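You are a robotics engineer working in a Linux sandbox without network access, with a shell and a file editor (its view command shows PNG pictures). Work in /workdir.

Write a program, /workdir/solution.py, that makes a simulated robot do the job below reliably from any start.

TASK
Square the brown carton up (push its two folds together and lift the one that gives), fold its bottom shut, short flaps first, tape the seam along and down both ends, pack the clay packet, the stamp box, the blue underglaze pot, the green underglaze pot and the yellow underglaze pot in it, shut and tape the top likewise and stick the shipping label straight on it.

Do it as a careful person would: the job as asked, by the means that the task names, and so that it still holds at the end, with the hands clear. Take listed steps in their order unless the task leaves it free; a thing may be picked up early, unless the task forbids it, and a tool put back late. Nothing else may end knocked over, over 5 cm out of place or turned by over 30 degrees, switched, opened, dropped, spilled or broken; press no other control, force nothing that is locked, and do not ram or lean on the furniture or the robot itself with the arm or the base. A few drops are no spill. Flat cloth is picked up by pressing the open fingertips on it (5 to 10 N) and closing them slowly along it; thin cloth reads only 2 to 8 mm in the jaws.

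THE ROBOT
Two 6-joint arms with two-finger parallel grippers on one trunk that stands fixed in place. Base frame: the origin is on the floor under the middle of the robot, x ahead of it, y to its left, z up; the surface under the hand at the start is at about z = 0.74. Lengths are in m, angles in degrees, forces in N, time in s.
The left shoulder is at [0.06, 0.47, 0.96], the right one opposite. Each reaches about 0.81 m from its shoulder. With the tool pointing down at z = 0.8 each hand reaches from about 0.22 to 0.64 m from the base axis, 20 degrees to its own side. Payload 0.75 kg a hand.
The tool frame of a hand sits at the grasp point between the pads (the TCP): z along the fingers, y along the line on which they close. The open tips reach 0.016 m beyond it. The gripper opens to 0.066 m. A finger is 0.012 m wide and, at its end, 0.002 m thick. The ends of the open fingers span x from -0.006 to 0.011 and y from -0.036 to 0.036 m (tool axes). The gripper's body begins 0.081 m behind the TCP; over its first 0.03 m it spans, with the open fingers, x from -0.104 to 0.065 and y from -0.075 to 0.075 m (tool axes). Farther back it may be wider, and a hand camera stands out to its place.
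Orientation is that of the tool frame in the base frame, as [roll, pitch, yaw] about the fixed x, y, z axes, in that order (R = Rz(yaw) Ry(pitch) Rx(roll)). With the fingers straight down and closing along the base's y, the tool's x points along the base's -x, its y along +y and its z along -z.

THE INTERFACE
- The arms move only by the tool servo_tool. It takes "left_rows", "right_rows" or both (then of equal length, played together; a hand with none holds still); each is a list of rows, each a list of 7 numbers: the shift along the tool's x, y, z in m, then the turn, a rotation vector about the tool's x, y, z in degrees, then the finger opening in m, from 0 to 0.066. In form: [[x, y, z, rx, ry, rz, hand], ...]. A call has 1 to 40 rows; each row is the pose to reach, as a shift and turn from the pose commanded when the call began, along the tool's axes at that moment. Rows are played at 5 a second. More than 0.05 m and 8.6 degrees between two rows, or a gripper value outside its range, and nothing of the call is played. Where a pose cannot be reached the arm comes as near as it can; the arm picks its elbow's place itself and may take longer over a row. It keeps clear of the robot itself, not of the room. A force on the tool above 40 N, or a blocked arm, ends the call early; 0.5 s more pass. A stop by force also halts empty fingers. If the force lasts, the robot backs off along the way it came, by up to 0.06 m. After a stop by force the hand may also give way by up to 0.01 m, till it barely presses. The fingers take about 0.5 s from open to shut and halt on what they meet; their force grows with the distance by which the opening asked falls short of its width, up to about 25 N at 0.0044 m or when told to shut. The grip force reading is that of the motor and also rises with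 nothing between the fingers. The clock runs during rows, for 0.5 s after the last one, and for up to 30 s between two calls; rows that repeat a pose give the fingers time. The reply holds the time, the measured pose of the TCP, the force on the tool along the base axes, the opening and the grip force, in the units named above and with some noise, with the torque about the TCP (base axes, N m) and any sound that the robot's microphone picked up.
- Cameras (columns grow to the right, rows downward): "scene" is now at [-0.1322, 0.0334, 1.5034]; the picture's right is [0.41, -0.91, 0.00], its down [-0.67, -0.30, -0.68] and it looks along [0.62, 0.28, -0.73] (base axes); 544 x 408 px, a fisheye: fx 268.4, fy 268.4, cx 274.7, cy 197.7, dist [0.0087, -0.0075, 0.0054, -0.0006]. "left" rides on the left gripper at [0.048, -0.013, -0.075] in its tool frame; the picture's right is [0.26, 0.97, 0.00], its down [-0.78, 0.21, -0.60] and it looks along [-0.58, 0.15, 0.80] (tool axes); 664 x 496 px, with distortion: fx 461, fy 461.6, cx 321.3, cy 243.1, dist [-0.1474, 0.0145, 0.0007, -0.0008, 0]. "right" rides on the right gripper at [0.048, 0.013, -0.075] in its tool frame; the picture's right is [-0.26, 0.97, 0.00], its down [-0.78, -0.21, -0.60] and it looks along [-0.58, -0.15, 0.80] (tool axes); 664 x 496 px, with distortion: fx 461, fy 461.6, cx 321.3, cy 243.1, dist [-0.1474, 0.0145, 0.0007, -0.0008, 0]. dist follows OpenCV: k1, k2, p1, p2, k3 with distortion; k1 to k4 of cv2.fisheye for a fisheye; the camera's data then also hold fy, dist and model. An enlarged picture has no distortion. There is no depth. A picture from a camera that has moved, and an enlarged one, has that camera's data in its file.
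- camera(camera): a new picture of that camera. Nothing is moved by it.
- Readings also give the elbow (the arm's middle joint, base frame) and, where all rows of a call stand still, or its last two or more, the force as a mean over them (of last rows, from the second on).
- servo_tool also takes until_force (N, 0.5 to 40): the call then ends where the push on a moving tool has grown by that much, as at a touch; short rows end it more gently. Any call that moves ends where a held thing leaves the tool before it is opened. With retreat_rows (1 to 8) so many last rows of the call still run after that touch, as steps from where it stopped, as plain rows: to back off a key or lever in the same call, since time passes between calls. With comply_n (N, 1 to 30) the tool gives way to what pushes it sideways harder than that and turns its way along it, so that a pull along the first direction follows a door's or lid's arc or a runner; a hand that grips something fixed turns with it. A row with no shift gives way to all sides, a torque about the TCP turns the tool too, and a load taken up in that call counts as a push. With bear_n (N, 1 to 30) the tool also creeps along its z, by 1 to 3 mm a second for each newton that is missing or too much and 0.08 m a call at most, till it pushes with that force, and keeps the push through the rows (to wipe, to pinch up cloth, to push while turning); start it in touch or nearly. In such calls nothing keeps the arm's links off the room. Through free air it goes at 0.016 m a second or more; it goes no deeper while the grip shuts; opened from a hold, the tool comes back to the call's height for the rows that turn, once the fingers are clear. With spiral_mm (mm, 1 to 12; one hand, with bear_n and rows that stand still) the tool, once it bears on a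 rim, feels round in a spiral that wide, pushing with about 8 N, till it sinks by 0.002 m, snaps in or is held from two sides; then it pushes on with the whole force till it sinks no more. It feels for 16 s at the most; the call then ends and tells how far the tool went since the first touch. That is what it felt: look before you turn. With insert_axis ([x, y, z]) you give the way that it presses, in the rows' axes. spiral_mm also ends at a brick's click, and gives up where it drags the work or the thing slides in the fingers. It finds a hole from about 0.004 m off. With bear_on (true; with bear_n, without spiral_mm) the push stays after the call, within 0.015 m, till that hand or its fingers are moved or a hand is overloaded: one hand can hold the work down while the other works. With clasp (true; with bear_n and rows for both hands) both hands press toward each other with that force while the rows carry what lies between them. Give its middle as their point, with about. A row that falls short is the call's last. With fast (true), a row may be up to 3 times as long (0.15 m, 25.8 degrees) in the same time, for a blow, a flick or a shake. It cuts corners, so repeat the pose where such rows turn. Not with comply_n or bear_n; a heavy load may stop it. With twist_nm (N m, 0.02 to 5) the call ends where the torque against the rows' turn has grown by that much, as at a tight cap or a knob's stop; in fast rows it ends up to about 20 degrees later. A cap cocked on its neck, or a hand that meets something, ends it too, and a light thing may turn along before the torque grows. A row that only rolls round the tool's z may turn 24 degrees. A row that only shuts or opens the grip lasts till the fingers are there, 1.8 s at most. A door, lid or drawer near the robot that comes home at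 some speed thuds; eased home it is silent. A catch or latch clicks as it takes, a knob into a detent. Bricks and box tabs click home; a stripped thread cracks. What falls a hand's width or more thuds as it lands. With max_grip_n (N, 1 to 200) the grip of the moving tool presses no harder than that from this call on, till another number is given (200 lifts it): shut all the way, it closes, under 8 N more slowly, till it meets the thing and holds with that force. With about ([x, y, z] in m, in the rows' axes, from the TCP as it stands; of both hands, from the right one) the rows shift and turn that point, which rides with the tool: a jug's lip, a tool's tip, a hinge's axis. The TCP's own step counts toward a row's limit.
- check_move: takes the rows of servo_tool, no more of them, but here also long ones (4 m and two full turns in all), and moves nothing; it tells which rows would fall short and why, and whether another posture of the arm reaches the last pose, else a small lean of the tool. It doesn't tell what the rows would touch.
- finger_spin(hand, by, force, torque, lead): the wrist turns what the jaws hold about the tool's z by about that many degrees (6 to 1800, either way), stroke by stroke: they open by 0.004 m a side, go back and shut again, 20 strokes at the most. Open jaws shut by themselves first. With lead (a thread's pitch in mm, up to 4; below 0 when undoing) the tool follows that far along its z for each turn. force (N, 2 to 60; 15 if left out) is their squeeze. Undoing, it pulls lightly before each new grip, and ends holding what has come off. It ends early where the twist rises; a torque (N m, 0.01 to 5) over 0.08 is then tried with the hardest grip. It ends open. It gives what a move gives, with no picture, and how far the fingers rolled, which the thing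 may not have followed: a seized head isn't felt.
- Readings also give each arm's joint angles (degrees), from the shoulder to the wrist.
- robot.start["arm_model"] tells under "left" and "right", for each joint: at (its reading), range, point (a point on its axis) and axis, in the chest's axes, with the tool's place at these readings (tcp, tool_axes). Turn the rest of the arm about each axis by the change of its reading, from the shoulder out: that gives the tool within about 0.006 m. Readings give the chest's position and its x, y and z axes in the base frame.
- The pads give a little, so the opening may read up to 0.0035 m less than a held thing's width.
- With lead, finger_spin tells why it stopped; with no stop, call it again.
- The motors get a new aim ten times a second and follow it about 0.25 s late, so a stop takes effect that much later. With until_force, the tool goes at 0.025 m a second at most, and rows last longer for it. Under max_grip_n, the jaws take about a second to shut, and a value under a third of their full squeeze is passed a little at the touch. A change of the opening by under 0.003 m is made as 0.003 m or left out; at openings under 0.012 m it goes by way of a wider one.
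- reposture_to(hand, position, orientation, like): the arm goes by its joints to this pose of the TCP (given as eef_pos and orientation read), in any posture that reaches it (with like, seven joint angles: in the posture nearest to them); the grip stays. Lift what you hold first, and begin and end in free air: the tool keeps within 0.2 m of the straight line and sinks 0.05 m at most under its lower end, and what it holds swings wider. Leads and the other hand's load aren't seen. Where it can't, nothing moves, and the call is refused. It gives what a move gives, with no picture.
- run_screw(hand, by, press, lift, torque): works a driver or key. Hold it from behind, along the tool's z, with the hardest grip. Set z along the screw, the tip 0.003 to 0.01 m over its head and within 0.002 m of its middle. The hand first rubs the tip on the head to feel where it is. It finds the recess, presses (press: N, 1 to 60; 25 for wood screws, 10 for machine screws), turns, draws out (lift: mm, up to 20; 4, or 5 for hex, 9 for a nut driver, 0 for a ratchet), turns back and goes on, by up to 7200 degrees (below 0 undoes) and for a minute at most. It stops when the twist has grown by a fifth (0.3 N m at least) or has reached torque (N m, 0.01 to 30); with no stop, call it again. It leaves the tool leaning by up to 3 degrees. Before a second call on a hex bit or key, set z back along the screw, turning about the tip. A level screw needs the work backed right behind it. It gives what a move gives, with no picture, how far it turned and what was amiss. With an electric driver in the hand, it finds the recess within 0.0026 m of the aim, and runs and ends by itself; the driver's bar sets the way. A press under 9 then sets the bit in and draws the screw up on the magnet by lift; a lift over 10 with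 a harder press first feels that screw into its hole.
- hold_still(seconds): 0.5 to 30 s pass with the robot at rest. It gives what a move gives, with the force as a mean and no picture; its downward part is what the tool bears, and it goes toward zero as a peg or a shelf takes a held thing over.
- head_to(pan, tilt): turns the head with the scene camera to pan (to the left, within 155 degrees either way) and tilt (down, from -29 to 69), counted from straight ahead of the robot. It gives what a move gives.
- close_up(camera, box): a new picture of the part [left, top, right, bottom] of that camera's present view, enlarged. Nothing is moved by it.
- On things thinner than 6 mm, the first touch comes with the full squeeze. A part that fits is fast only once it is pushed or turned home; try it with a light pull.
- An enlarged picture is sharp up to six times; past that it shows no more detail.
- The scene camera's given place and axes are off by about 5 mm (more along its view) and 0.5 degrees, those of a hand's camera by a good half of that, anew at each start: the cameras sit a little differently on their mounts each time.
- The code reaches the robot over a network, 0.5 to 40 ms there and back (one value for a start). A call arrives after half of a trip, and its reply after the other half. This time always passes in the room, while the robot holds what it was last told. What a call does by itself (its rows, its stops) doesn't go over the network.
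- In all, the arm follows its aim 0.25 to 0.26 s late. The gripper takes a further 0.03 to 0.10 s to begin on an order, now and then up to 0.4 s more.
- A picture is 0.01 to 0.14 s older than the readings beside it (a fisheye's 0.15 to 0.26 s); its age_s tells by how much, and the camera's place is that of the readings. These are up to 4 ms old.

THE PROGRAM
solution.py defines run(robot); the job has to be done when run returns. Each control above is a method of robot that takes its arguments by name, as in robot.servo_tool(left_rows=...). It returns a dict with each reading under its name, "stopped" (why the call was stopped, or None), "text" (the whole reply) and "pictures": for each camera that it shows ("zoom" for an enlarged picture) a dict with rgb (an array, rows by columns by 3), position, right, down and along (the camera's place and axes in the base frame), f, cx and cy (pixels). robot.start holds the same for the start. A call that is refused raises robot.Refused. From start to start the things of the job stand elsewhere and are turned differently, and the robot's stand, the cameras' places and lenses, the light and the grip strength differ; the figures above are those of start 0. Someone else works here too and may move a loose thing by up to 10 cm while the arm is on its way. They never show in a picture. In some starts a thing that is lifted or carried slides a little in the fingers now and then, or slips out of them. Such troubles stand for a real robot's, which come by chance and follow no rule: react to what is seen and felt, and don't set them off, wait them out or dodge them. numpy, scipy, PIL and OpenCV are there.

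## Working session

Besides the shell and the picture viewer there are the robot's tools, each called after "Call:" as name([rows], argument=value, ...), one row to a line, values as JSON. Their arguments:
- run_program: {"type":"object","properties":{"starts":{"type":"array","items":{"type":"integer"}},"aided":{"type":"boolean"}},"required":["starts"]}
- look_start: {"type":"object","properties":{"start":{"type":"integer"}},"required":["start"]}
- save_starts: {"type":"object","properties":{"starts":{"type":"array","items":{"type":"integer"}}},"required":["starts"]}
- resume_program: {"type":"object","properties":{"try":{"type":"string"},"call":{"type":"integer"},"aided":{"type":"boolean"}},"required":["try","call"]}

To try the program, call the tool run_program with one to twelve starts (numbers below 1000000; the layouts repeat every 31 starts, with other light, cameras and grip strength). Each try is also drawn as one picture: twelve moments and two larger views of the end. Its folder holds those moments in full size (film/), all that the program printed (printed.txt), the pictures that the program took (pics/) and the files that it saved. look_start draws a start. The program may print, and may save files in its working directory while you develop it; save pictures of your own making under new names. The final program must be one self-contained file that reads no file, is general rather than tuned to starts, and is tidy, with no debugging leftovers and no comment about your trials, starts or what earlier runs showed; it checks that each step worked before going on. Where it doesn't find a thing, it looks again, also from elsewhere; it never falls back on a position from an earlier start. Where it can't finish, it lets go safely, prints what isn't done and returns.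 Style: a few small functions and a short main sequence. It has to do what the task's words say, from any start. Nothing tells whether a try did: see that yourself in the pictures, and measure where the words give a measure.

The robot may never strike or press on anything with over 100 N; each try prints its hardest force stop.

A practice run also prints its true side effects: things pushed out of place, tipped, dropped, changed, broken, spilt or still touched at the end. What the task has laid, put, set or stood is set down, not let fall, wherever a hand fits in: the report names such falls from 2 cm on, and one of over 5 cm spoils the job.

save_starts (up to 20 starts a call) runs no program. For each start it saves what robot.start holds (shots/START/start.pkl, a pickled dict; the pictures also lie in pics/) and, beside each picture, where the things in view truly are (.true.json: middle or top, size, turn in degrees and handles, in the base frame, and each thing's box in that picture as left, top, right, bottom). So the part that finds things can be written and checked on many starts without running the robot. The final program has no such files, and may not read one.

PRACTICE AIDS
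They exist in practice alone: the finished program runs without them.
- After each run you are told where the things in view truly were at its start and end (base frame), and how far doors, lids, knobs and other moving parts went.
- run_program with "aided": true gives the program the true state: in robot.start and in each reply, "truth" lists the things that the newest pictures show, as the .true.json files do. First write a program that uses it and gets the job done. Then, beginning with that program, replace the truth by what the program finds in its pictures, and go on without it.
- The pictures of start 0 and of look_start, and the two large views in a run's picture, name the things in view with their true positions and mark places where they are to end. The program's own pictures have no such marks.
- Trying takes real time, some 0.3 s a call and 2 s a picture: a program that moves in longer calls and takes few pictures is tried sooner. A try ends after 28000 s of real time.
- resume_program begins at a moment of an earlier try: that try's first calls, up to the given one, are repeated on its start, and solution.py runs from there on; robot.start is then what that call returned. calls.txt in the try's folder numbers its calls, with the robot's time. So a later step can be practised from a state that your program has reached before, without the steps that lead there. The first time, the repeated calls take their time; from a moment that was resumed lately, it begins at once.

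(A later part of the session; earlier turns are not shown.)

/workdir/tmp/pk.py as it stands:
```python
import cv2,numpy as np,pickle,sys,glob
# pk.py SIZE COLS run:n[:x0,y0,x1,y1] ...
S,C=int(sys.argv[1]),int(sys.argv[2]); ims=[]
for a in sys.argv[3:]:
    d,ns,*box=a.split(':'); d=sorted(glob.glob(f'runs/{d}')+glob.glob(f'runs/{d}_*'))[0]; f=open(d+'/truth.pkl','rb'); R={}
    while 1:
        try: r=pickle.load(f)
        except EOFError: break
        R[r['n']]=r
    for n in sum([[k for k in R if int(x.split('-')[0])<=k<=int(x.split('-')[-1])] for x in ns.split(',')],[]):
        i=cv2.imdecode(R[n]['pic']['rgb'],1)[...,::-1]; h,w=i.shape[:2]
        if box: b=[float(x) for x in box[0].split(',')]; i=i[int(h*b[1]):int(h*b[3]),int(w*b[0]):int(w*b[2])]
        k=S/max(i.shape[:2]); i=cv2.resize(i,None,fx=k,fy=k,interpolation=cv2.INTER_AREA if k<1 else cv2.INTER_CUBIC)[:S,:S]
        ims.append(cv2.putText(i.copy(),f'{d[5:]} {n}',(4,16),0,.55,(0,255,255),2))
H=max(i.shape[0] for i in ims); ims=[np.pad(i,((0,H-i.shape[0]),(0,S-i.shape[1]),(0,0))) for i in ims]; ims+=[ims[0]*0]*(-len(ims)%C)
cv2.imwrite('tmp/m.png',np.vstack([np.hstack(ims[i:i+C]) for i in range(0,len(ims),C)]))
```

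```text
truly, at the start (base frame, m): brown carton middle [0.475, -0.053, 0.742], turned -90.0 degrees; clay packet middle [0.383, 0.2, 0.759], turned -173.0 degrees; brown carton inside top [0.425, -0.053, 0.818], turned -90.0 degrees; stamp box middle [0.578, 0.299, 0.756], turned -81.0 degrees; blue underglaze pot middle [0.477, 0.337, 0.763], turned -27.0 degrees; green underglaze pot middle [0.32, 0.306, 0.763], turned 95.0 degrees; yellow underglaze pot middle [0.572, 0.086, 0.763], turned -109.0 degrees; shipping label middle [0.635, 0.192, 0.815], turned -90.0 degrees; brown carton left bottom flap middle [0.385, -0.018, 0.748], turned to 0.0 degrees (shut 90.0, open 0.0); brown carton front bottom flap middle [0.381, -0.053, 0.742], turned to 0.0 degrees (shut 90.0, open 0.0); brown carton left wall middle [0.475, -0.018, 0.748], turned to 2.0 degrees (shut 90.0, open 0.0); brown carton back bottom flap middle [0.381, -0.203, 0.751], turned to 0.0 degrees (shut 90.0, open 0.0); middle mould piece middle [0.55, 0.579, 0.779], turned -85.0 degrees; label feeder middle [0.661, 0.192, 0.777], turned -90.0 degrees; brown carton back wall middle [0.475, -0.203, 0.751], turned to 178.0 degrees (shut 90.0, open 0.0); brown carton left top flap middle [0.565, -0.018, 0.748], turned to 0.0 degrees (shut 90.0, open 0.0)
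truly, at the end (base frame, m): brown carton middle [0.44, -0.043, 0.797], turned -42.0 degrees; yellow underglaze pot middle [0.381, -0.089, 0.766], turned -63.0 degrees; shipping label middle [0.41, -0.081, 0.855], turned -133.0 degrees; middle mould piece middle [0.485, 0.664, 0.779], turned -98.0 degrees; middle mould piece middle [0.55, 0.579, 0.779], turned -85.0 degrees; red tape gun middle [0.532, -0.434, 0.769], turned 13.0 degrees; brown carton back top flap middle [0.367, -0.132, 0.853], turned to 90.2 degrees (shut 90.0, open 0.0); brown carton right top flap middle [0.444, -0.152, 0.849], turned to 90.7 degrees (shut 90.0, open 0.0); brown carton back wall middle [0.341, -0.16, 0.797], turned to 92.5 degrees (shut 90.0, open 0.0); brown carton right wall middle [0.473, -0.177, 0.797], turned to 87.5 degrees (shut 90.0, open 0.0)
truly, parts that move: brown carton left bottom flap turns from 90 (shut) to 0 (open) degrees: 0 at the start, -1.8 to 154.6 on the way, 89.7 at the end; brown carton front bottom flap turns from 90 (shut) to 0 (open) degrees: 0 at the start, -31.7 to 90.6 on the way, 90 at the end; brown carton left wall turns from 90 (shut) to 0 (open) degrees: 2 at the start, 2 to 135 on the way, 87.5 at the end; brown carton back bottom flap turns from 90 (shut) to 0 (open) degrees: 0 at the start, -33 to 90.5 on the way, 90 at the end; brown carton back wall turns from 90 (shut) to 0 (open) degrees: 178 at the start, 45 to 178 on the way, 92.5 at the end; brown carton left top flap turns from 90 (shut) to 0 (open) degrees: 0 at the start, -84.4 to 156.2 on the way, 93.8 at the end; brown carton right bottom flap turns from 90 (shut) to 0 (open) degrees: -0 at the start, -0 to 159.1 on the way, 89.7 at the end; brown carton front top flap turns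 from 90 (shut) to 0 (open) degrees: 0 at the start, -122.3 to 90.4 on the way, 90.4 at the end

start 124: the program ran to its end; ended at 1279 s after 633 calls; force stops 0; side effects: none; picture: runs/138_start124/film.png
truly, at the start (base frame, m): brown carton middle [0.505, -0.125, 0.742], turned -101.0 degrees; clay packet middle [0.501, 0.227, 0.759], turned 25.0 degrees; brown carton inside top [0.457, -0.115, 0.818], turned -101.0 degrees; stamp box middle [0.595, 0.136, 0.756], turned 179.0 degrees; blue underglaze pot middle [0.381, 0.132, 0.763], turned 164.0 degrees; green underglaze pot middle [0.59, 0.282, 0.763], turned 2.0 degrees; yellow underglaze pot middle [0.491, 0.107, 0.763], turned -40.0 degrees; shipping label middle [0.692, 0.205, 0.815], turned -115.0 degrees; brown carton front bottom flap middle [0.413, -0.107, 0.742], turned to 0.0 degrees (shut 90.0, open 0.0); brown carton left bottom flap middle [0.424, -0.073, 0.748], turned to 0.0 degrees (shut 90.0, open 0.0); brown carton back bottom flap middle [0.386, -0.255, 0.751], turned to 0.0 degrees (shut 90.0, open 0.0); brown carton left wall middle [0.512, -0.09, 0.748], turned to 2.0 degrees (shut 90.0, open 0.0); brown carton back wall middle [0.478, -0.272, 0.751], turned to 178.0 degrees (shut 90.0, open 0.0); brown carton left top flap middle [0.6, -0.107, 0.748], turned to 0.0 degrees (shut 90.0, open 0.0); brown carton front top flap middle [0.598, -0.142, 0.742], turned to 0.0 degrees (shut 90.0, open 0.0); brown carton back top flap middle [0.57, -0.289, 0.751], turned to 0.0 degrees (shut 90.0, open 0.0)
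truly, at the end (base frame, m): brown carton middle [0.483, -0.045, 0.797], turned -40.0 degrees; yellow underglaze pot middle [0.425, -0.094, 0.766], turned 12.0 degrees; shipping label middle [0.452, -0.083, 0.855], turned -131.0 degrees; middle mould piece middle [0.535, 0.613, 0.779], turned -98.0 degrees; brown carton back top flap middle [0.413, -0.137, 0.853], turned to 90.2 degrees (shut 90.0, open 0.0); brown carton back wall middle [0.388, -0.166, 0.797], turned to 92.5 degrees (shut 90.0, open 0.0); middle mould piece middle [0.6, 0.528, 0.779], turned -85.0 degrees; brown carton right top flap middle [0.491, -0.155, 0.849], turned to 90.1 degrees (shut 90.0, open 0.0); red wedge middle [0.525, 0.736, 0.797], turned -90.0 degrees
truly, parts that move: brown carton front bottom flap turns from 90 (shut) to 0 (open) degrees: 0 at the start, -30.2 to 90.4 on the way, 90 at the end; brown carton left bottom flap turns from 90 (shut) to 0 (open) degrees: 0 at the start, -3.5 to 147.3 on the way, 89.7 at the end; brown carton back bottom flap turns from 90 (shut) to 0 (open) degrees: 0 at the start, -30 to 90.5 on the way, 90 at the end; brown carton left wall turns from 90 (shut) to 0 (open) degrees: 2 at the start, 2 to 135 on the way, 87.5 at the end; brown carton back wall turns from 90 (shut) to 0 (open) degrees: 178 at the start, 45 to 178 on the way, 92.5 at the end; brown carton left top flap turns from 90 (shut) to 0 (open) degrees: 0 at the start, -84.8 to 150 on the way, 90.5 at the end; brown carton front top flap turns from 90 (shut) to 0 (open) degrees: 0 at the start, -126.4 to 90.4 on the way, 90.3 at the end; brown carton back top flap turns from 90 (shut) to 0 (open) degrees: 0 at the start, -30.6 to 90.4 on the way, 90.2 at the end

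start 125: the program ran to its end; ended at 1171 s after 580 calls; force stops 0; side effects: none; picture: runs/138_start125/film.png
truly, at the start (base frame, m): brown carton middle [0.4, -0.123, 0.742], turned -75.0 degrees; clay packet middle [0.319, 0.255, 0.759], turned 60.0 degrees; brown carton inside top [0.352, -0.136, 0.818], turned -75.0 degrees; stamp box middle [0.437, 0.167, 0.756], turned -42.0 degrees; blue underglaze pot middle [0.304, 0.118, 0.763], turned -109.0 degrees; green underglaze pot middle [0.544, 0.303, 0.763], turned -123.0 degrees; yellow underglaze pot middle [0.596, -0.082, 0.763], turned 82.0 degrees; shipping label middle [0.561, 0.171, 0.815], turned -121.0 degrees; brown carton left bottom flap middle [0.304, -0.113, 0.748], turned to 0.0 degrees (shut 90.0, open 0.0); brown carton front bottom flap middle [0.31, -0.148, 0.742], turned to 0.0 degrees (shut 90.0, open 0.0); brown carton left wall middle [0.391, -0.09, 0.748], turned to 2.0 degrees (shut 90.0, open 0.0); brown carton back bottom flap middle [0.349, -0.293, 0.751], turned to 0.0 degrees (shut 90.0, open 0.0); brown carton back wall middle [0.439, -0.268, 0.751], turned to 178.0 degrees (shut 90.0, open 0.0); label feeder middle [0.584, 0.158, 0.777], turned -121.0 degrees; brown carton left top flap middle [0.478, -0.066, 0.748], turned to 0.0 degrees (shut 90.0, open 0.0); brown carton front top flap middle [0.491, -0.099, 0.742], turned to 0.0 degrees (shut 90.0, open 0.0)
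truly, at the end (base frame, m): brown carton middle [0.429, -0.036, 0.797], turned -41.0 degrees; yellow underglaze pot middle [0.368, -0.088, 0.766], turned 151.0 degrees; shipping label middle [0.399, -0.077, 0.855], turned -131.0 degrees; middle mould piece middle [0.435, 0.613, 0.779], turned -98.0 degrees; middle mould piece middle [0.5, 0.528, 0.779], turned -85.0 degrees; red tape gun middle [0.502, -0.435, 0.769], turned 15.0 degrees; red wedge middle [0.425, 0.736, 0.797], turned -90.0 degrees; pressure block middle [0.545, 0.615, 0.775], turned -86.0 degrees; brown carton back top flap middle [0.359, -0.128, 0.853], turned to 90.3 degrees (shut 90.0, open 0.0); brown carton right top flap middle [0.436, -0.146, 0.849], turned to 90.8 degrees (shut 90.0, open 0.0); brown carton back wall middle [0.334, -0.157, 0.797], turned to 92.5 degrees (shut 90.0, open 0.0); brown carton right wall middle [0.466, -0.17, 0.797], turned to 87.5 degrees (shut 90.0, open 0.0)
truly, parts that move: brown carton left bottom flap turns from 90 (shut) to 0 (open) degrees: 0 at the start, -2.8 to 154 on the way, 89.7 at the end; brown carton front bottom flap turns from 90 (shut) to 0 (open) degrees: 0 at the start, -30.9 to 90.5 on the way, 90 at the end; brown carton left wall turns from 90 (shut) to 0 (open) degrees: 2 at the start, 2 to 135 on the way, 87.5 at the end; brown carton back bottom flap turns from 90 (shut) to 0 (open) degrees: 0 at the start, -33.8 to 90.5 on the way, 90 at the end; brown carton back wall turns from 90 (shut) to 0 (open) degrees: 178 at the start, 45 to 178 on the way, 92.5 at the end; brown carton left top flap turns from 90 (shut) to 0 (open) degrees: 0 at the start, -85.5 to 156.4 on the way, 94.3 at the end; brown carton front top flap turns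 from 90 (shut) to 0 (open) degrees: 0 at the start, -118.3 to 90.4 on the way, 90.4 at the end; brown carton back top flap turns from 90 (shut) to 0 (open) degrees: 0 at the start, -32.2 to 90.5 on the way, 90.3 at the end

start 126: the program ran to its end; ended at 1157 s after 553 calls; force stops 0; side effects: none; picture: runs/138_start126/film.png
truly, at the start (base frame, m): brown carton middle [0.48, -0.156, 0.742], turned -82.0 degrees; clay packet middle [0.501, 0.221, 0.759], turned 177.0 degrees; brown carton inside top [0.431, -0.163, 0.818], turned -82.0 degrees; stamp box middle [0.509, 0.056, 0.756], turned -89.0 degrees; blue underglaze pot middle [0.349, 0.126, 0.763], turned -142.0 degrees; green underglaze pot middle [0.418, 0.014, 0.763], turned -58.0 degrees; yellow underglaze pot middle [0.426, 0.182, 0.763], turned 85.0 degrees; shipping label middle [0.616, 0.2, 0.815], turned -93.0 degrees; brown carton left bottom flap middle [0.387, -0.134, 0.748], turned to 0.0 degrees (shut 90.0, open 0.0); brown carton front bottom flap middle [0.388, -0.169, 0.742], turned to 0.0 degrees (shut 90.0, open 0.0); brown carton left wall middle [0.476, -0.121, 0.748], turned to 2.0 degrees (shut 90.0, open 0.0); label feeder middle [0.642, 0.199, 0.777], turned -93.0 degrees; brown carton back bottom flap middle [0.408, -0.317, 0.751], turned to 0.0 degrees (shut 90.0, open 0.0); brown carton left top flap middle [0.565, -0.109, 0.748], turned to 0.0 degrees (shut 90.0, open 0.0)
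truly, at the end (base frame, m): brown carton middle [0.427, -0.032, 0.797], turned -39.0 degrees; yellow underglaze pot middle [0.366, -0.082, 0.768], turned 134.0 degrees; shipping label middle [0.394, -0.075, 0.855], turned -130.0 degrees; middle mould piece middle [0.485, 0.563, 0.779], turned -98.0 degrees; middle mould piece middle [0.55, 0.478, 0.779], turned -85.0 degrees; red wedge middle [0.475, 0.686, 0.797], turned -90.0 degrees; brown carton back top flap middle [0.36, -0.126, 0.853], turned to 90.2 degrees (shut 90.0, open 0.0); brown carton back wall middle [0.336, -0.156, 0.797], turned to 92.4 degrees (shut 90.0, open 0.0); brown carton right top flap middle [0.438, -0.141, 0.849], turned to 90.9 degrees (shut 90.0, open 0.0); pressure block middle [0.595, 0.565, 0.775], turned -86.0 degrees; slip funnel middle [0.475, 0.737, 0.769], turned -90.0 degrees
truly, parts that move: brown carton left bottom flap turns from 90 (shut) to 0 (open) degrees: 0 at the start, -2.2 to 154 on the way, 89.7 at the end; brown carton front bottom flap turns from 90 (shut) to 0 (open) degrees: 0 at the start, -31 to 90.5 on the way, 90 at the end; brown carton left wall turns from 90 (shut) to 0 (open) degrees: 2 at the start, 2 to 135 on the way, 87.6 at the end; brown carton back bottom flap turns from 90 (shut) to 0 (open) degrees: 0 at the start, -34.2 to 90.5 on the way, 90 at the end; brown carton left top flap turns from 90 (shut) to 0 (open) degrees: 0 at the start, -84.8 to 156.5 on the way, 94.3 at the end; brown carton back wall turns from 90 (shut) to 0 (open) degrees: 178 at the start, 45 to 178 on the way, 92.4 at the end; brown carton right bottom flap turns from 90 (shut) to 0 (open) degrees: -0 at the start, -0.1 to 159.4 on the way, 89.7 at the end; brown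 carton front top flap turns from 90 (shut) to 0 (open) degrees: 0 at the start, -122.1 to 90.5 on the way, 90.4 at the end

start 127: the program ran to its end; ended at 439 s after 205 calls; force stops 0; side effects: carton is still touched; picture: runs/138_start127/film.png
truly, at the start (base frame, m): clay packet middle [0.554, 0.242, 0.759], turned -22.0 degrees; brown carton inside top [0.351, -0.183, 0.818], turned -11.0 degrees; stamp box middle [0.425, 0.062, 0.756], turned -95.0 degrees; blue underglaze pot middle [0.548, 0.125, 0.763], turned 167.0 degrees; green underglaze pot middle [0.381, 0.168, 0.763], turned 168.0 degrees; yellow underglaze pot middle [0.31, 0.076, 0.763], turned -85.0 degrees; shipping label middle [0.629, 0.1, 0.815], turned -88.0 degrees; brown carton left wall middle [0.326, -0.127, 0.748], turned to 2.0 degrees (shut 90.0, open 0.0); brown carton left bottom flap middle [0.309, -0.216, 0.748], turned to 0.0 degrees (shut 90.0, open 0.0); brown carton front bottom flap middle [0.343, -0.226, 0.742], turned to 0.0 degrees (shut 90.0, open 0.0); brown carton back wall middle [0.508, -0.163, 0.751], turned to 178.0 degrees (shut 90.0, open 0.0); brown carton back bottom flap middle [0.49, -0.255, 0.751], turned to 0.0 degrees (shut 90.0, open 0.0); brown carton left top flap middle [0.344, -0.039, 0.748], turned to 0.0 degrees (shut 90.0, open 0.0); brown carton front top flap middle [0.379, -0.042, 0.742], turned to 0.0 degrees (shut 90.0, open 0.0); brown carton back top flap middle [0.526, -0.071, 0.751], turned to 0.0 degrees (shut 90.0, open 0.0); label feeder middle [0.655, 0.101, 0.777], turned -88.0 degrees
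truly, at the end (base frame, m): brown carton middle [0.364, -0.121, 0.871], turned -45.0 degrees; clay packet middle [0.361, 0.451, 0.759], turned 89.0 degrees; brown carton inside top [0.418, -0.067, 0.921], turned -45.0 degrees; stamp box middle [0.285, 0.362, 0.756], turned -91.0 degrees; blue underglaze pot middle [0.357, 0.362, 0.763], turned 168.0 degrees; green underglaze pot middle [0.282, 0.54, 0.763], turned 168.0 degrees; yellow underglaze pot middle [0.282, 0.453, 0.763], turned -85.0 degrees; shipping label middle [0.629, 0.1, 0.815], turned -88.0 degrees; brown carton front bottom flap middle [0.366, -0.12, 0.965], turned to 2.8 degrees (shut 90.0, open 0.0); brown carton back bottom flap middle [0.463, -0.026, 0.962], turned to 25.0 degrees (shut 90.0, open 0.0); brown carton right bottom flap middle [0.472, -0.12, 0.919], turned to 95.4 degrees (shut 90.0, open 0.0); brown carton left bottom flap middle [0.367, -0.017, 0.922], turned to 91.7 degrees (shut 90.0, open 0.0); brown carton right wall middle [0.499, -0.147, 0.871], turned to 88.7 degrees (shut 90.0, open 0.0); brown carton front top flap middle [0.362, -0.124, 0.778], turned to -6.2 degrees (shut 90.0, open 0.0); brown carton left wall middle [0.34, 0.011, 0.871], turned to 88.7 degrees (shut 90.0, open 0.0); brown carton back wall middle [0.475, -0.015, 0.871], turned to 91.3 degrees (shut 90.0, open 0.0)
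truly, parts that move: brown carton left wall turns from 90 (shut) to 0 (open) degrees: 2 at the start, 2 to 135 on the way, 88.7 at the end; brown carton left bottom flap turns from 90 (shut) to 0 (open) degrees: 0 at the start, -1.3 to 152.4 on the way, 91.7 at the end; brown carton front bottom flap turns from 90 (shut) to 0 (open) degrees: 0 at the start, -32.3 to 19.6 on the way, 2.8 at the end; brown carton back wall turns from 90 (shut) to 0 (open) degrees: 178 at the start, 45 to 178 on the way, 91.3 at the end; brown carton back bottom flap turns from 90 (shut) to 0 (open) degrees: 0 at the start, -35.9 to 46.9 on the way, 25 at the end; brown carton left top flap turns from 90 (shut) to 0 (open) degrees: 0 at the start, 0 to 0.4 on the way, 0.3 at the end; brown carton front top flap turns from 90 (shut) to 0 (open) degrees: 0 at the start, -7.6 to 0.9 on the way, -6.2 at the end; brown carton back top flap turns from 90 (shut) to 0 (open) degrees: 0 at the start, 0 to 1.2 on the way, 0.8 at the end

start 128: the program ran to its end; ended at 1143 s after 558 calls; force stops 0; side effects: none; picture: runs/138_start128/film.png
truly, at the start (base frame, m): brown carton middle [0.505, -0.113, 0.742], turned -109.0 degrees; clay packet middle [0.492, 0.232, 0.759], turned -147.0 degrees; brown carton inside top [0.458, -0.097, 0.818], turned -109.0 degrees; stamp box middle [0.433, 0.072, 0.756], turned 70.0 degrees; blue underglaze pot middle [0.313, 0.171, 0.763], turned 173.0 degrees; green underglaze pot middle [0.348, 0.104, 0.763], turned 59.0 degrees; yellow underglaze pot middle [0.373, 0.293, 0.763], turned -79.0 degrees; shipping label middle [0.635, 0.142, 0.815], turned -90.0 degrees; brown carton back bottom flap middle [0.368,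 -0.225, 0.751], turned to 0.0 degrees (shut 90.0, open 0.0); brown carton front bottom flap middle [0.416, -0.083, 0.742], turned to 0.0 degrees (shut 90.0, open 0.0); brown carton left bottom flap middle [0.431, -0.051, 0.748], turned to 0.0 degrees (shut 90.0, open 0.0); brown carton back wall middle [0.457, -0.255, 0.751], turned to 178.0 degrees (shut 90.0, open 0.0); brown carton left wall middle [0.516, -0.08, 0.748], turned to 2.0 degrees (shut 90.0, open 0.0); label feeder middle [0.661, 0.142, 0.777], turned -90.0 degrees; brown carton back top flap middle [0.546, -0.285, 0.751], turned to 0.0 degrees (shut 90.0, open 0.0); brown carton front top flap middle [0.594, -0.143, 0.742], turned to 0.0 degrees (shut 90.0, open 0.0)
truly, at the end (base frame, m): brown carton middle [0.433, -0.042, 0.797], turned -42.0 degrees; yellow underglaze pot middle [0.372, -0.088, 0.768], turned -48.0 degrees; shipping label middle [0.408, -0.081, 0.855], turned -133.0 degrees; middle mould piece middle [0.485, 0.613, 0.779], turned -98.0 degrees; middle mould piece middle [0.55, 0.528, 0.779], turned -85.0 degrees; red tape gun middle [0.533, -0.49, 0.769], turned 10.0 degrees; brown carton back top flap middle [0.36, -0.132, 0.853], turned to 90.3 degrees (shut 90.0, open 0.0); brown carton right top flap middle [0.437, -0.152, 0.849], turned to 90.7 degrees (shut 90.0, open 0.0); brown carton back wall middle [0.334, -0.16, 0.797], turned to 92.5 degrees (shut 90.0, open 0.0); red wedge middle [0.475, 0.736, 0.797], turned -90.0 degrees; brown carton right wall middle [0.466, -0.177, 0.797], turned to 87.5 degrees (shut 90.0, open 0.0); pressure block middle [0.595, 0.615, 0.775], turned -86.0 degrees
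truly, parts that move: brown carton back bottom flap turns from 90 (shut) to 0 (open) degrees: 0 at the start, -34.2 to 90.5 on the way, 90 at the end; brown carton front bottom flap turns from 90 (shut) to 0 (open) degrees: 0 at the start, -32.2 to 90.5 on the way, 90 at the end; brown carton left bottom flap turns from 90 (shut) to 0 (open) degrees: 0 at the start, -2.3 to 155.1 on the way, 89.7 at the end; brown carton back wall turns from 90 (shut) to 0 (open) degrees: 178 at the start, 45 to 178 on the way, 92.5 at the end; brown carton left wall turns from 90 (shut) to 0 (open) degrees: 2 at the start, 2 to 135 on the way, 87.5 at the end; brown carton back top flap turns from 90 (shut) to 0 (open) degrees: 0 at the start, -32.5 to 90.4 on the way, 90.3 at the end; brown carton front top flap turns from 90 (shut) to 0 (open) degrees: 0 at the start, -122.7 to 90.4 on the way, 90.4 at the end; brown carton right bottom flap turns from 90 (shut) to 0 (open) degrees: -0 at the start, -0 to 159.3 on the way, 89.7 at the end
```

```bash
cd /workdir; python3 dev/s.py 138 | sed 's/#[a-z0-9]*:[0-9]* //g' | cut -c1-400; grep -h "   far" runs/138_*/log.txt | tr '\n' ';'; echo; sed -n '/## spread/,$p' runs/138_start127/log.txt | cut -c1-260; cat dev/p3_flaps.py
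```

```text
138_start117 c35/35 c34/34 f f t38 o95 t92 bbb b bb g [True] b w17,16,16,16 b (-0.002) bbbb bbbbb bb b bb g [True] b w15,15,15,15 bb stuck 1,28 0.0 0.84; 
138_start118 c33/35 c35/35 f f t37 o94 t92 bbb b bb g [True] b w18,18,18,17 b (0.0) bbbb bbbbb bb b bb g [True] b w19,18,19,19 bb stuck 2,27 -0.0 0.83; 
138_start119 c34/34 c35/35 f f t37 o95 t92 bbb b bb g [True] b w17,17,16,16 b (0.002) bbbb bbbbb bb b bb g [True] b w16,16,17,16 bb stuck -2,31 -0.4 0.8; 
138_start120 c29/33 c34/35 f f t35 o95 t91 bbb b bb g [True] b w17,17,17,16 b (0.001) bbbb bbbbb bb b bb g [True] b w17,16,16,16 bb stuck -1,31 0.4 0.84; 
138_start121 c33/34 c30/31 f f f t37 o97 t91 bbb b bb g [True] b w16,15,15,15 b (-0.001) bbbb bbbbb bb b bb g [True] b w16,16,16,15 bbb stuck -3,27 0.4 0.79; 
138_start122 c29/35 c34/35 f f t37 o95 t92 bbb b bb g [True] b w16,15,15,15 b (0.004) bbbb bbbbb bb b bb g [True] b w14,14,13,14 bb stuck -3,31 0.0 0.84; 
138_start123 c32/34 c31/34 f f t35 o98 t91 bbb b bb g [True] b w21,21,20,20 b (0.006) bbbb bbbbb bb b bb g [True] b w19,19,19,18 bb stuck 1,29 -0.8 0.83; 
138_start124 c28/35 c26/35 !51 fly>gets_through l the held thing left the to; !63 lift>gets_through l the held thing left the to; !109 lift>gets_through l the force on the tool chan; off L p597,138,794 e0,0,0 r0,0,0 f6,-4,3 w66 |; !119 lift>gets_through l the force on the tool chan; off L p599,137,793 e0,0,0 r0,0,0 f7,-4,4 w66 |; f f t36 o101 t92 bbb b bb g [True] b w17,16,16,16 b (0.003) bbbb b !
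138_start125 c30/31 c30/30 f f t38 o99 t92 bbb b bb g [True] b w20,20,19,19 b (0.0) bbbb bbbbb bb b bb g [True] b w19,20,19,20 bb stuck 1,27 -0.4 0.84; 
138_start126 c34/35 c35/35 f f t36 o96 t92 bbb b bb g [True] b w15,14,14,14 b (0.002) bbbb bbbbb bb b bb g [True] b w15,14,15,14 bb stuck 3,22 -0.4 0.84; 
138_start127 c31/31 c34/35 off L p547,123,791 e3,-2,13 r-1,-1,0 f-7,5,1 w66 |; f f t38 o93 t90 bbb b FAILURE the carton is not to be seen [main, 2366, persist, 2205, seal, 1831, shut_long_flaps, 1545, see_box, 2350, see_box, 933, find, 367]; 
138_start128 c34/35 c34/34 f f t34 o100 t91 bbb b bb g [True] b w23,22,22,22 b (-0.001) bbbb bbbbb bb b bb g [True] b w22,22,22,22 bb stuck -3,32 0.4 0.67; 
   far 30,30,-2;   far 30,31,-3;   far 7,36,19;   far 10,34,14;   far 30,32,-1;   far 32,31,-3;   far 30,32,-1;   far 30,31,-2;   far 2,32,32;   far 0,34,34;   far 30,30,-3;   far 27,25,-2;   far 34,35,-2;   far 32,33,-2;   far 31,30,-1;   far 31,31,0;   far 21,31,22;   far 13,32,26;   far 5,34,20;   far 1,34,34;   far 1,36,35;   far 1,35,32;
## spread 155
   score 0.179 9,-1,1,-2
157 box 391,-38,927 96 skew -2 err 1,-1 0,-1 9,-1,1,-2 
   score 0.116 8,-1,1,0
164 box 396,-97,927 138 skew -1 err 2,-1 0,0 8,-1,1,0 
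   score 0.118 -16,-2,-13,0
170 box 396,-100,927 138 skew -1 err 2,-2 0,0 -16,-2,-13,0 fb=-13
## short 170
   T bb=-14 bw=93 lb=152 lt=0 lw=87 rb=159 rt=0 rw=87 ('340,-152,872', -42.0, 90) ('391,-94,922', -42.0, None)
   score 0.115 -18,98,-11,91
178 box 394,-102,927 137 skew -3 err -1,-1 0,-1 -18,98,-11,91 fb=-13 rb=96
## long 178
7,6 -12,1 l:112,-16,-56 r:-113,11,-56 L11,71,16 e-10,-7,-2 R-1,-70,54 e1,-3,-2 bb=-1 bt=1 fb=12 lb=92 lw=88 rb=96
5,6 3,-1 l:115,9,-55 r:-108,16,-55 L7,87,18 e2,1,-1 R0,-49,41 e-3,-4,-7 bb=4 bt=1 fb=20 lb=92 lw=87 rb=96
6,0 16,0 l:115,40,-56 r:-109,43,-55 L5,87,57 e13,10,0 R-2,-35,-3 e-3,-5,-8 bb=31 fb=3 ft=-6 lb=92 lw=88 rb=95
9,1 -9,0 l:116,40,-56 r:-108,43,-56 L12,61,59 e-9,-4,2 R-2,-35,-3 e-3,-5,-7 bb=47 fb=3 ft=-6 lb=92 lw=89 rb=95
7,1 -33,0 l:116,41,-56 r:-108,43,-56 L22,10,45 e-33,-18,-5 R-2,-35,-3 e-3,-5,-7 bb=25 fb=3 ft=-6 lb=92 lw=89 rb=95
4,1 -7,0 l:116,41,-56 r:-108,43,-56 L15,21,29 e-8,-2,-5 R-2,-35,-3 e-3,-5,-7 bb=25 fb=3 ft=-6 lb=92 lw=89 rb=95
 l:116,41,-56 r:-108,43,-56 L14,16,12 e-6,-2,8 R-2,-34,-3 e-3,-5,-8 bb=25 fb=-1 ft=-6 lb=92 lw=89 rb=95
   score 0.002 23,95,95,84
   score -0.004 21,97,99,70
   score 0.005 24,96,99,85
   score 0.001 24,97,92,90
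   score 0.007 23,96,96,56
   score -0.005 24,97,98,83
   score -0.03 51,96,91,92
   score -0.009 21,98,102,73
   score -0.024 23,96,97,80
FAILURE the carton is not to be seen [('main', 2366), ('persist', 2205), ('seal', 1831), ('shut_long_flaps', 1545), ('see_box', 2350), ('see_box', 933), ('find', 367)]


# ---------------------------------------------------------------- the flaps

# The angles at which the far and the near flap stand while the carton is packed.
LAID_OUT = (-62, -13)


def hook(arm, hinge, way, angle, radius, R, opening, force, gap):
    """The jaws astride a flap that is bent toward way by angle, the hind fingertip gap behind its middle."""
    behind = Z * sin(angle) - way * cos(angle)
    ahead = R[:, 1] * np.sign(R[:, 1] @ way)
    tip = hinge + (Z * cos(angle) + way * sin(angle)) * radius + behind * gap
    return arm.touch(tip + ahead * opening / 2, R, opening, -behind * force)


def on_short_flaps(bot, box, angle, radius, slope, opening, force=0, gap=0.004):
    hinge = box.top - Z * 0.004 + box.s * 0.008
    return {arm: hook(arm, hinge + box.t * arm.sign * LENGTH / 2, -box.t * arm.sign, angle, radius,
                      rot(box.t, -6) @ frame(sloped(-box.t * arm.sign, slope), x=-box.s), opening, force, gap)
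            for arm in bot.arms}


def astride_long_flap(arm, box, angle, radius, roll, opening, gap=0.0, force=0):
    """The left hand on the far flap or the right one on the near flap, which is bent outward by angle."""
    R = rot(np.cross(Z, box.s), roll * arm.sign) @ frame(sloped(-box.t * arm.sign, 73 - 7 * arm.sign), x=box.t * arm.sign)
    return hook(arm, box.top + box.s * arm.sign * WIDTH / 2 + box.t * 0.05, box.s * arm.sign, angle, radius, R, opening, force, gap)


def outside_long_flap(arm, box, angle, radius, force=0):
    """The left hand's shut fingers on the far flap; the right hand faces the near one, its fingers side by side."""
    along, behind = (Z * cos(a) - box.s * arm.sign * sin(a) for a in (angle, angle - 90))
    if arm.sign > 0:
        lean, slope = np.interp(angle, (-10, 40), (25, 0)), np.interp(angle, (-10, 30), (63, 56))
        R, opening = rot(np.cross(Z, box.s), lean) @ frame(sloped(-box.t, slope), x=box.t), 0
    else:
        R, opening = frame(sloped(box.s, np.interp(angle, (-70, -15), (76, 56))), x=-Z), 0.06
    return arm.touch(box.top + box.t * (0.005 + 0.007 * arm.sign) + box.s * arm.sign * WIDTH / 2 + along * radius + behind * 0.006, R, opening, -behind * force)


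def bear(bot, ways, forces):
    """Go to ways(forces), adding to each hand's force for as long as its soft arm lags. The forces that it took."""
    for _ in range(4):
        goals = ways(*forces)
        bot.move(goals, 0.05)
        lags = np.array([(goals[arm].p - arm.p) @ unit(goals[arm].push) if arm in goals else 0 for arm in bot.arms])
        bot.snap(); bot.st(bot.bench.box, ii(forces) + ' ' + mm(lags))
        forces = np.clip(forces + np.clip(lags * 200, -3, 3), 1, 15)
        if lags.max() < 0.009:
            break
    return forces


def spread_long_flaps(bot, box):
    """Pinch both long flaps and bend them a little outward, so that the short ones pass between them."""
    def ways(*poses):
        return {arm: [astride_long_flap(arm, box, *pose) for pose in poses] for arm in bot.arms}

    bot.swing({arm: astride_long_flap(arm, box, 0, 0.125, 0, 0.06, 0.03) for arm in bot.arms})
    bot.fly(ways((0, 0.042, 0, 0.06, 0.03)), 0.1)
    bot.move(ways(*[(0, 0.042, 0, opening, opening / 2) for opening in (0.04, 0.025, 0.012, 0, 0, 0)],
                  *[(angle, 0.042, angle, 0) for angle in (12, 24, 36, 36, 36)]), 0.06)
    bot.fly(ways((18, 0.042, 18, 0), (16, 0.042, 16, 0.03, 0.015), (16, 0.042, 16, 0.06, 0.03), (12, 0.125, 12, 0.06, 0.03)), 0.1)


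def lay_far_flap_out(bot, box):
    """The right hand holds the carton by the root of the near flap, while the left one presses the far flap flat."""
    left, right = bot.arms
    far, near = (partial(astride_long_flap, arm, box) for arm in bot.arms)
    start, lean = -box.flaps[0], 8

    def pressing(angle, force, _=0):
        backing = near(lean, 0.016, lean, 0)._replace(push=-box.s * force * cos(angle) - Z * 5)
        return {left: far(angle, 0.053, 0, 0.048, 0, force), right: backing}

    bot.swing({left: far(0, 0.125, 0, 0.06, 0.015), right: near(lean, 0.125, lean, 0.06, 0.03)})
    bot.fly({left: far(start, 0.053, 0, 0.06, 0.018), right: near(lean, 0.016, lean, 0.06, 0.03)}, 0.1)
    pinch = [near(lean, 0.016, lean, opening, opening / 2) for opening in (0.04, 0.025, 0.012, 0, 0, 0)]
    bot.move({left: far(start, 0.053, 0, 0.048, 0.004), right: pinch}, 0.06)
    if right.width > 0.009:
        raise Blocked('the near flap is not between the fingertips')
    forces = vec(7, 0)
    for angle in (36, 54, 72, 88, 104):
        forces = bear(bot, partial(pressing, angle), forces)
    bot.call('hold_still', seconds=5)
    bot.move({left: [far(80, 0.054, 0, 0.05, 0.006, 3), far(52, 0.056, 0, 0.05, 0.018)], right: Way(push=ZERO)}, 0.1)
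    bot.move({right: [near(lean, 0.016, lean, opening, opening / 2) for opening in (0.02, 0.05, 0.05)]})
    bot.fly({left: far(30, 0.125, 0, 0.05, 0.018), right: near(lean, 0.125, lean, 0.05, 0.025)}, 0.1)


def fold_short_flaps(bot, box):
    """Fold both short flaps far into the carton and hold them till they spring back no farther than level."""
    bot.swing(on_short_flaps(bot, box, 0, 0.125, 75, 0.06, gap=0.032))
    bot.fly(on_short_flaps(bot, box, 0, 0.052, 75, 0.06, gap=0.032))
    inward = ((0, 0.054, 72, 0.046, 0, 0.018), (0, 0.054, 70, 0.046, 1), (30, 0.054, 64, 0.046, 2),
              (55, 0.054, 60, 0.046, 2), (75, 0.052, 60, 0.044, 2), (92, 0.046, 64, 0.02, 3),
              (120, 0.04, 76, 0.014, 3), (145, 0.038, 86, 0.014, 4), (170, 0.038, 94, 0.014, 6))
    bot.move(together([on_short_flaps(bot, box, *pose) for pose in inward]), 0.06)
    bot.call('hold_still', seconds=8)
    bot.angles(); bot.zoom(box.top, .25)
    bot.move(together([on_short_flaps(bot, box, angle, radius, slope, 0.014, 0, 0.012) for angle, radius, slope in
                       ((140, 0.038, 86), (105, 0.035, 76), (40, 0.06, 72), (10, 0.125, 72))]))


def fold_long_flaps(bot, box):
    """Get under both long flaps from outside. The left hand backs the carton while the near flap is shut."""
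    left, right = bot.arms
    far, near = (partial(outside_long_flap, arm, box) for arm in bot.arms)
    under_far, under_near = np.minimum(box.flaps[::2], 0) - 25
    back = partial(far, -10, 0.02 if box.flaps[0] < 15 else -0.008)
    outside = {left: far(min(under_far, -60), 0.104), right: near(min(under_near, -60), 0.104)}
    bot.swing({arm: way._replace(p=level(way.p, box.top[2] + 0.125)) for arm, way in outside.items()})
    bot.fly(outside, 0.1)
    bot.move({left: [far(under_far, 0.06), far(-15, 0.056, 1), back(1)], right: [near(under_near, 0.06), near(-15, 0.057, 1)]}, 0.06)
    forces = vec(7, 6)
    for angle in (12, 38):
        forces = bear(bot, lambda backing, force: {left: back(backing), right: near(angle, 0.057, force)}, forces)
    bot.move({left: [back(forces[0] * 0.6), back(0), far(-15, 0.056)], right: [near(62, 0.053, 5), near(92, 0.046, 11)]}, 0.05)
    forces = vec(6, 0)
    for angle in (10, 35, 60):
        forces = bear(bot, lambda force, _: {left: far(angle, 0.057, force)}, forces)
    bot.move({left: far(92, 0.052, 9)}, 0.05)
    bot.snap(); bot.st(box)
    bot.call('hold_still', seconds=6)
    bot.move({left: [far(75, 0.05), far(35, 0.055), far(0, 0.12)]})


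def hold_long_flaps(bot, box):
    """The left hand comes down astride the seam and holds both flaps shut."""
    left = bot.left
    R = frame(sloped(-box.t, 56), x=box.t)
    ways = [hook(left, box.top + box.s * WIDTH / 2 + box.t * 0.08, -box.s, angle, radius, R, 0.048, force, gap)
            for angle, radius, force, gap in ((20, 0.11, 0, 0.01), (40, 0.056, 0, 0.01), (65, 0.052, 1, 0.004), (90, 0.051, 5, 0.004), (90, 0.051, 11, 0.004))]
    bot.fly({left: ways[0]})
    bot.fly({left: ways[1]}, 0.08)
    bot.move({left: ways[2:]}, 0.05)


def spread_bottom(bot, bench):
    bring_to(bot, bench, bench.station(BOTTOM_UP), 0)
    spread_long_flaps(bot, bench.box)
    bring_to(bot, bench, bench.station(BOTTOM_UP), -15)


def flare(bot, bench):
    """Take the open carton to where the left hand reaches into it, and bend its flaps out of the way."""
    goal = bench.packing_place()
    nearer = goal.t * (0.352 - goal.top[0]) * 1.1
    bring_to(bot, bench, goal, bench.box.flaps[::2])
    if max(bench.box.flaps[::2]) > -8:
        spread_long_flaps(bot, bench.box._replace(top=bench.box.top + nearer))
    for _ in range(3):
        box = bench.see_box(-13, 0)
        lay_far_flap_out(bot, box._replace(top=box.top + nearer))
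        box = bench.see_box(LAID_OUT, 0)
        if -73 < box.flaps[0] < -48:  # an upright flap looks like one that is bent out farther still
            break
    else:
        raise Failure('the far flap does not stay open')
    pinch_short_flaps(bot, bot.arms, box, 0)
    carry(bot, box, goal, 0)
    bend_short_flaps(bot, goal, 0, 85)
    bot.call('hold_still', seconds=5)
    bend_short_flaps(bot, goal, 85, 50)
    bench.box = goal._replace(flaps=vec(LAID_OUT[0], -50, LAID_OUT[1], -50))
    let_go_of_short_flaps(bot, [bot.left], goal, 50)


def bring_back(bot, bench):
    """Raise the short flaps again and take the full carton to the station."""
    box, goal = bench.see_box(LAID_OUT, -50), bench.station(TOP_UP)
    pinch_short_flaps(bot, bot.arms, box, 50)
    bend_short_flaps(bot, box, 50, 0)
    carry(bot, box, goal, 0, 2)
    let_go_of_short_flaps(bot, bot.arms, goal, 0)
    bench.box = goal
    bring_to(bot, bench, goal, LAID_OUT, -12)


def shut_short_flaps(bot, bench):
    for _ in range(3):
        fold_short_flaps(bot, bench.box)
        if min(bench.see_box(bench.box.flaps[::2], 92).flaps[1::2]) > 78:
            return
    raise Failure('the short flaps do not stay down')


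def shut_long_flaps(bot, bench):
    """Fold the long flaps, which the left hand goes on holding."""
    right = bot.right
    for _ in range(4):
        if min(bench.box.flaps[::2]) > 70:
            hold_long_flaps(bot, bench.box)
        else:
            fold_long_flaps(bot, bench.box)
            box = bench.see_box((55, 90), 90, free=())
            tip = right.tip() - box.top
            if box.flaps[0] > 25 and box.flaps[2] > 72 and tip @ box.s > -0.055 and tip[2] < 0.025:
                hold_long_flaps(bot, box)
            bot.fly({right: [Way(push=ZERO), Way(right.goal.p + Z * 0.02), Way(right.goal.p - box.s * 0.12 + Z * 0.1)]})
        if bot.left.goal.push[2] < -5 and min(bench.see_box(90, 90, free=[right]).flaps[::2]) > 76:
            return
        bench.see_box(np.minimum(bench.box.flaps[::2], 50), 92)
    raise Failure('the long flaps do not shut')
```

```bash
cd /workdir; for s in 117 118 119 120 121 122 123 124 125 126 128; do echo == $s; sed -n '/## long /,/box/p' runs/138_start$s/log.txt | head -4 | tail -3 | cut -c1-150; done; python3 tmp/pk.py 400 4 138_start127:178-196
```

```text
== 117
7,6 -3,1 l:111,-16,-56 r:-113,7,-56 L10,81,20 e-3,-2,1 R4,-70,54 e-3,1,-3 bb=1 bt=1 fb=17 lb=94 lw=88 rb=96
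6,6 -3,0 l:111,-16,-56 r:-113,7,-56 L9,81,19 e-3,-2,1 R4,-49,42 e-6,0,-6 bb=1 bt=1 fb=42 lb=94 lw=88 rb=96
6,0 1,0 l:111,-13,-56 r:-113,10,-56 L8,73,48 e3,1,-9 R4,-29,8 e-4,3,3 bb=14 fb=90 ft=-2 lb=94 lw=88 rb=96
== 118
7,6 -8,0 l:113,-17,-56 r:-111,4,-55 L9,76,23 e-7,-4,4 R4,-69,56 e-2,1,-1 bb=1 bt=0 fb=18 lb=95 lw=87 rb=96
5,6 -8,-1 l:113,-17,-56 r:-111,4,-56 L8,76,23 e-6,-5,4 R4,-48,43 e-4,0,-5 bb=1 bt=1 fb=42 lb=95 lw=87 rb=96
6,0 -5,0 l:112,-15,-56 r:-111,6,-56 L8,66,53 e-3,-3,-4 R3,-28,6 e-2,3,1 bb=14 fb=90 ft=-1 lb=95 lw=88 rb=96
== 119
7,6 -5,1 l:107,-8,-56 r:-118,14,-55 L8,79,21 e-3,-3,2 R2,-71,54 e-1,-1,-3 bb=1 bt=1 fb=16 lb=93 lw=88 rb=96
6,6 -5,-2 l:105,-8,-56 r:-118,14,-56 L8,79,21 e-3,-3,2 R1,-48,41 e-3,-2,-7 bb=1 bt=1 fb=42 lb=93 lw=89 rb=96
6,0 -1,0 l:105,-5,-56 r:-118,16,-56 L7,71,50 e1,-1,-7 R1,-29,7 e-1,1,2 bb=13 fb=90 ft=-1 lb=94 lw=89 rb=96
== 120
7,6 -4,1 l:112,-14,-56 r:-112,3,-55 L9,81,25 e-3,-2,6 R4,-70,56 e-2,2,-1 bb=2 bt=0 fb=20 lb=94 lw=88 rb=96
6,6 -4,-1 l:112,-14,-56 r:-113,2,-56 L8,81,24 e-2,-2,5 R3,-48,43 e-4,0,-6 bb=2 bt=0 fb=46 lb=94 lw=89 rb=96
6,0 0,0 l:111,-10,-56 r:-113,6,-56 L9,72,52 e1,1,-5 R3,-28,9 e-2,3,4 bb=17 fb=91 ft=-2 lb=95 lw=89 rb=96
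== 121
7,6 -8,0 l:106,-13,-56 r:-117,12,-56 L13,77,24 e-6,-4,5 R-4,-69,55 e2,-2,-2 bb=-1 bt=0 fb=13 lb=93 lw=88 rb=96
5,6 -8,-1 l:106,-12,-56 r:-117,12,-56 L12,77,24 e-5,-5,5 R-2,-47,43 e-1,-3,-6 bb=0 bt=1 fb=37 lb=93 lw=88 rb=96
6,0 -5,0 l:105,-11,-56 r:-117,13,-56 L11,67,54 e-2,-3,-3 R-3,-27,6 e2,0,2 bb=13 fb=90 ft=0 lb=93 lw=88 rb=96
== 122
7,6 -6,0 l:112,-13,-56 r:-112,7,-55 L6,78,22 e-4,-5,3 R4,-70,55 e-2,1,-2 bb=2 bt=1 fb=17 lb=94 lw=87 rb=96
6,6 -5,-2 l:113,-12,-56 r:-110,8,-55 L7,79,22 e-3,-4,3 R4,-47,42 e-3,0,-6 bb=2 bt=1 fb=42 lb=94 lw=87 rb=96
6,0 -2,0 l:113,-12,-56 r:-111,9,-56 L6,69,52 e0,-2,-5 R3,-28,6 e-2,2,1 bb=13 fb=90 ft=0 lb=94 lw=88 rb=96
== 123
7,6 -9,1 l:114,-9,-56 r:-109,3,-55 L8,77,27 e-6,-5,9 R3,-71,53 e-2,-1,-4 bb=3 bt=1 fb=15 lb=97 lw=87 rb=97
5,6 -7,-2 l:114,-6,-56 r:-110,4,-56 L7,78,27 e-4,-4,9 R3,-48,41 e-4,-1,-7 bb=4 bt=1 fb=40 lb=93 lw=88 rb=96
6,0 -1,0 l:114,-3,-56 r:-111,6,-56 L7,70,56 e0,-1,-1 R2,-28,8 e-2,2,3 bb=14 fb=90 ft=-2 lb=93 lw=88 rb=96
== 124
7,6 -7,0 l:112,-10,-56 r:-112,7,-55 L5,78,26 e-3,-5,7 R2,-69,56 e0,-1,-1 bb=3 bt=1 fb=16 lb=89 lw=88 rb=95
6,6 -7,-1 l:112,-10,-56 r:-112,8,-56 L6,78,26 e-3,-4,8 R1,-47,44 e-1,-2,-5 bb=3 bt=1 fb=41 lb=89 lw=88 rb=95
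6,0 -3,0 l:112,-10,-56 r:-112,7,-56 L8,68,54 e-2,-1,-3 R1,-29,7 e-1,1,3 bb=13 fb=90 ft=1 lb=90 lw=87 rb=95
== 125
7,6 -9,1 l:109,-13,-56 r:-115,7,-55 L7,76,26 e-5,-7,8 R0,-70,54 e0,-2,-3 bb=1 bt=0 fb=16 lb=93 lw=88 rb=96
5,6 -9,-1 l:108,-13,-56 r:-115,7,-56 L7,76,26 e-5,-6,7 R1,-49,41 e-3,-3,-7 bb=1 bt=1 fb=41 lb=93 lw=88 rb=96
6,0 -7,0 l:108,-11,-56 r:-115,8,-56 L10,64,57 e-5,-4,0 R1,-29,6 e-2,0,2 bb=15 fb=90 ft=-1 lb=93 lw=88 rb=96
== 126
7,6 -7,1 l:109,-14,-56 r:-115,11,-55 L6,77,20 e-5,-5,2 R2,-71,54 e-1,-2,-3 bb=0 bt=1 fb=15 lb=93 lw=88 rb=96
6,6 -7,0 l:109,-14,-56 r:-115,11,-55 L6,77,20 e-5,-5,2 R2,-50,42 e-4,-3,-7 bb=0 bt=1 fb=40 lb=93 lw=88 rb=96
6,0 -4,0 l:108,-12,-56 r:-116,13,-56 L8,66,53 e-3,-2,-4 R2,-30,7 e-2,1,2 bb=13 fb=90 ft=-1 lb=93 lw=88 rb=96
== 128
7,6 -10,1 l:110,-14,-56 r:-113,7,-55 L9,75,25 e-7,-6,6 R1,-70,55 e0,-1,-2 bb=1 bt=0 fb=16 lb=94 lw=88 rb=96
5,6 -9,-1 l:110,-12,-56 r:-113,8,-56 L10,76,24 e-7,-5,5 R1,-47,43 e-3,-1,-5 bb=1 bt=1 fb=40 lb=94 lw=88 rb=96
6,0 -6,0 l:111,-11,-56 r:-113,10,-56 L11,65,52 e-5,-3,-5 R1,-28,7 e-1,1,3 bb=14 fb=90 ft=0 lb=94 lw=88 rb=96
```

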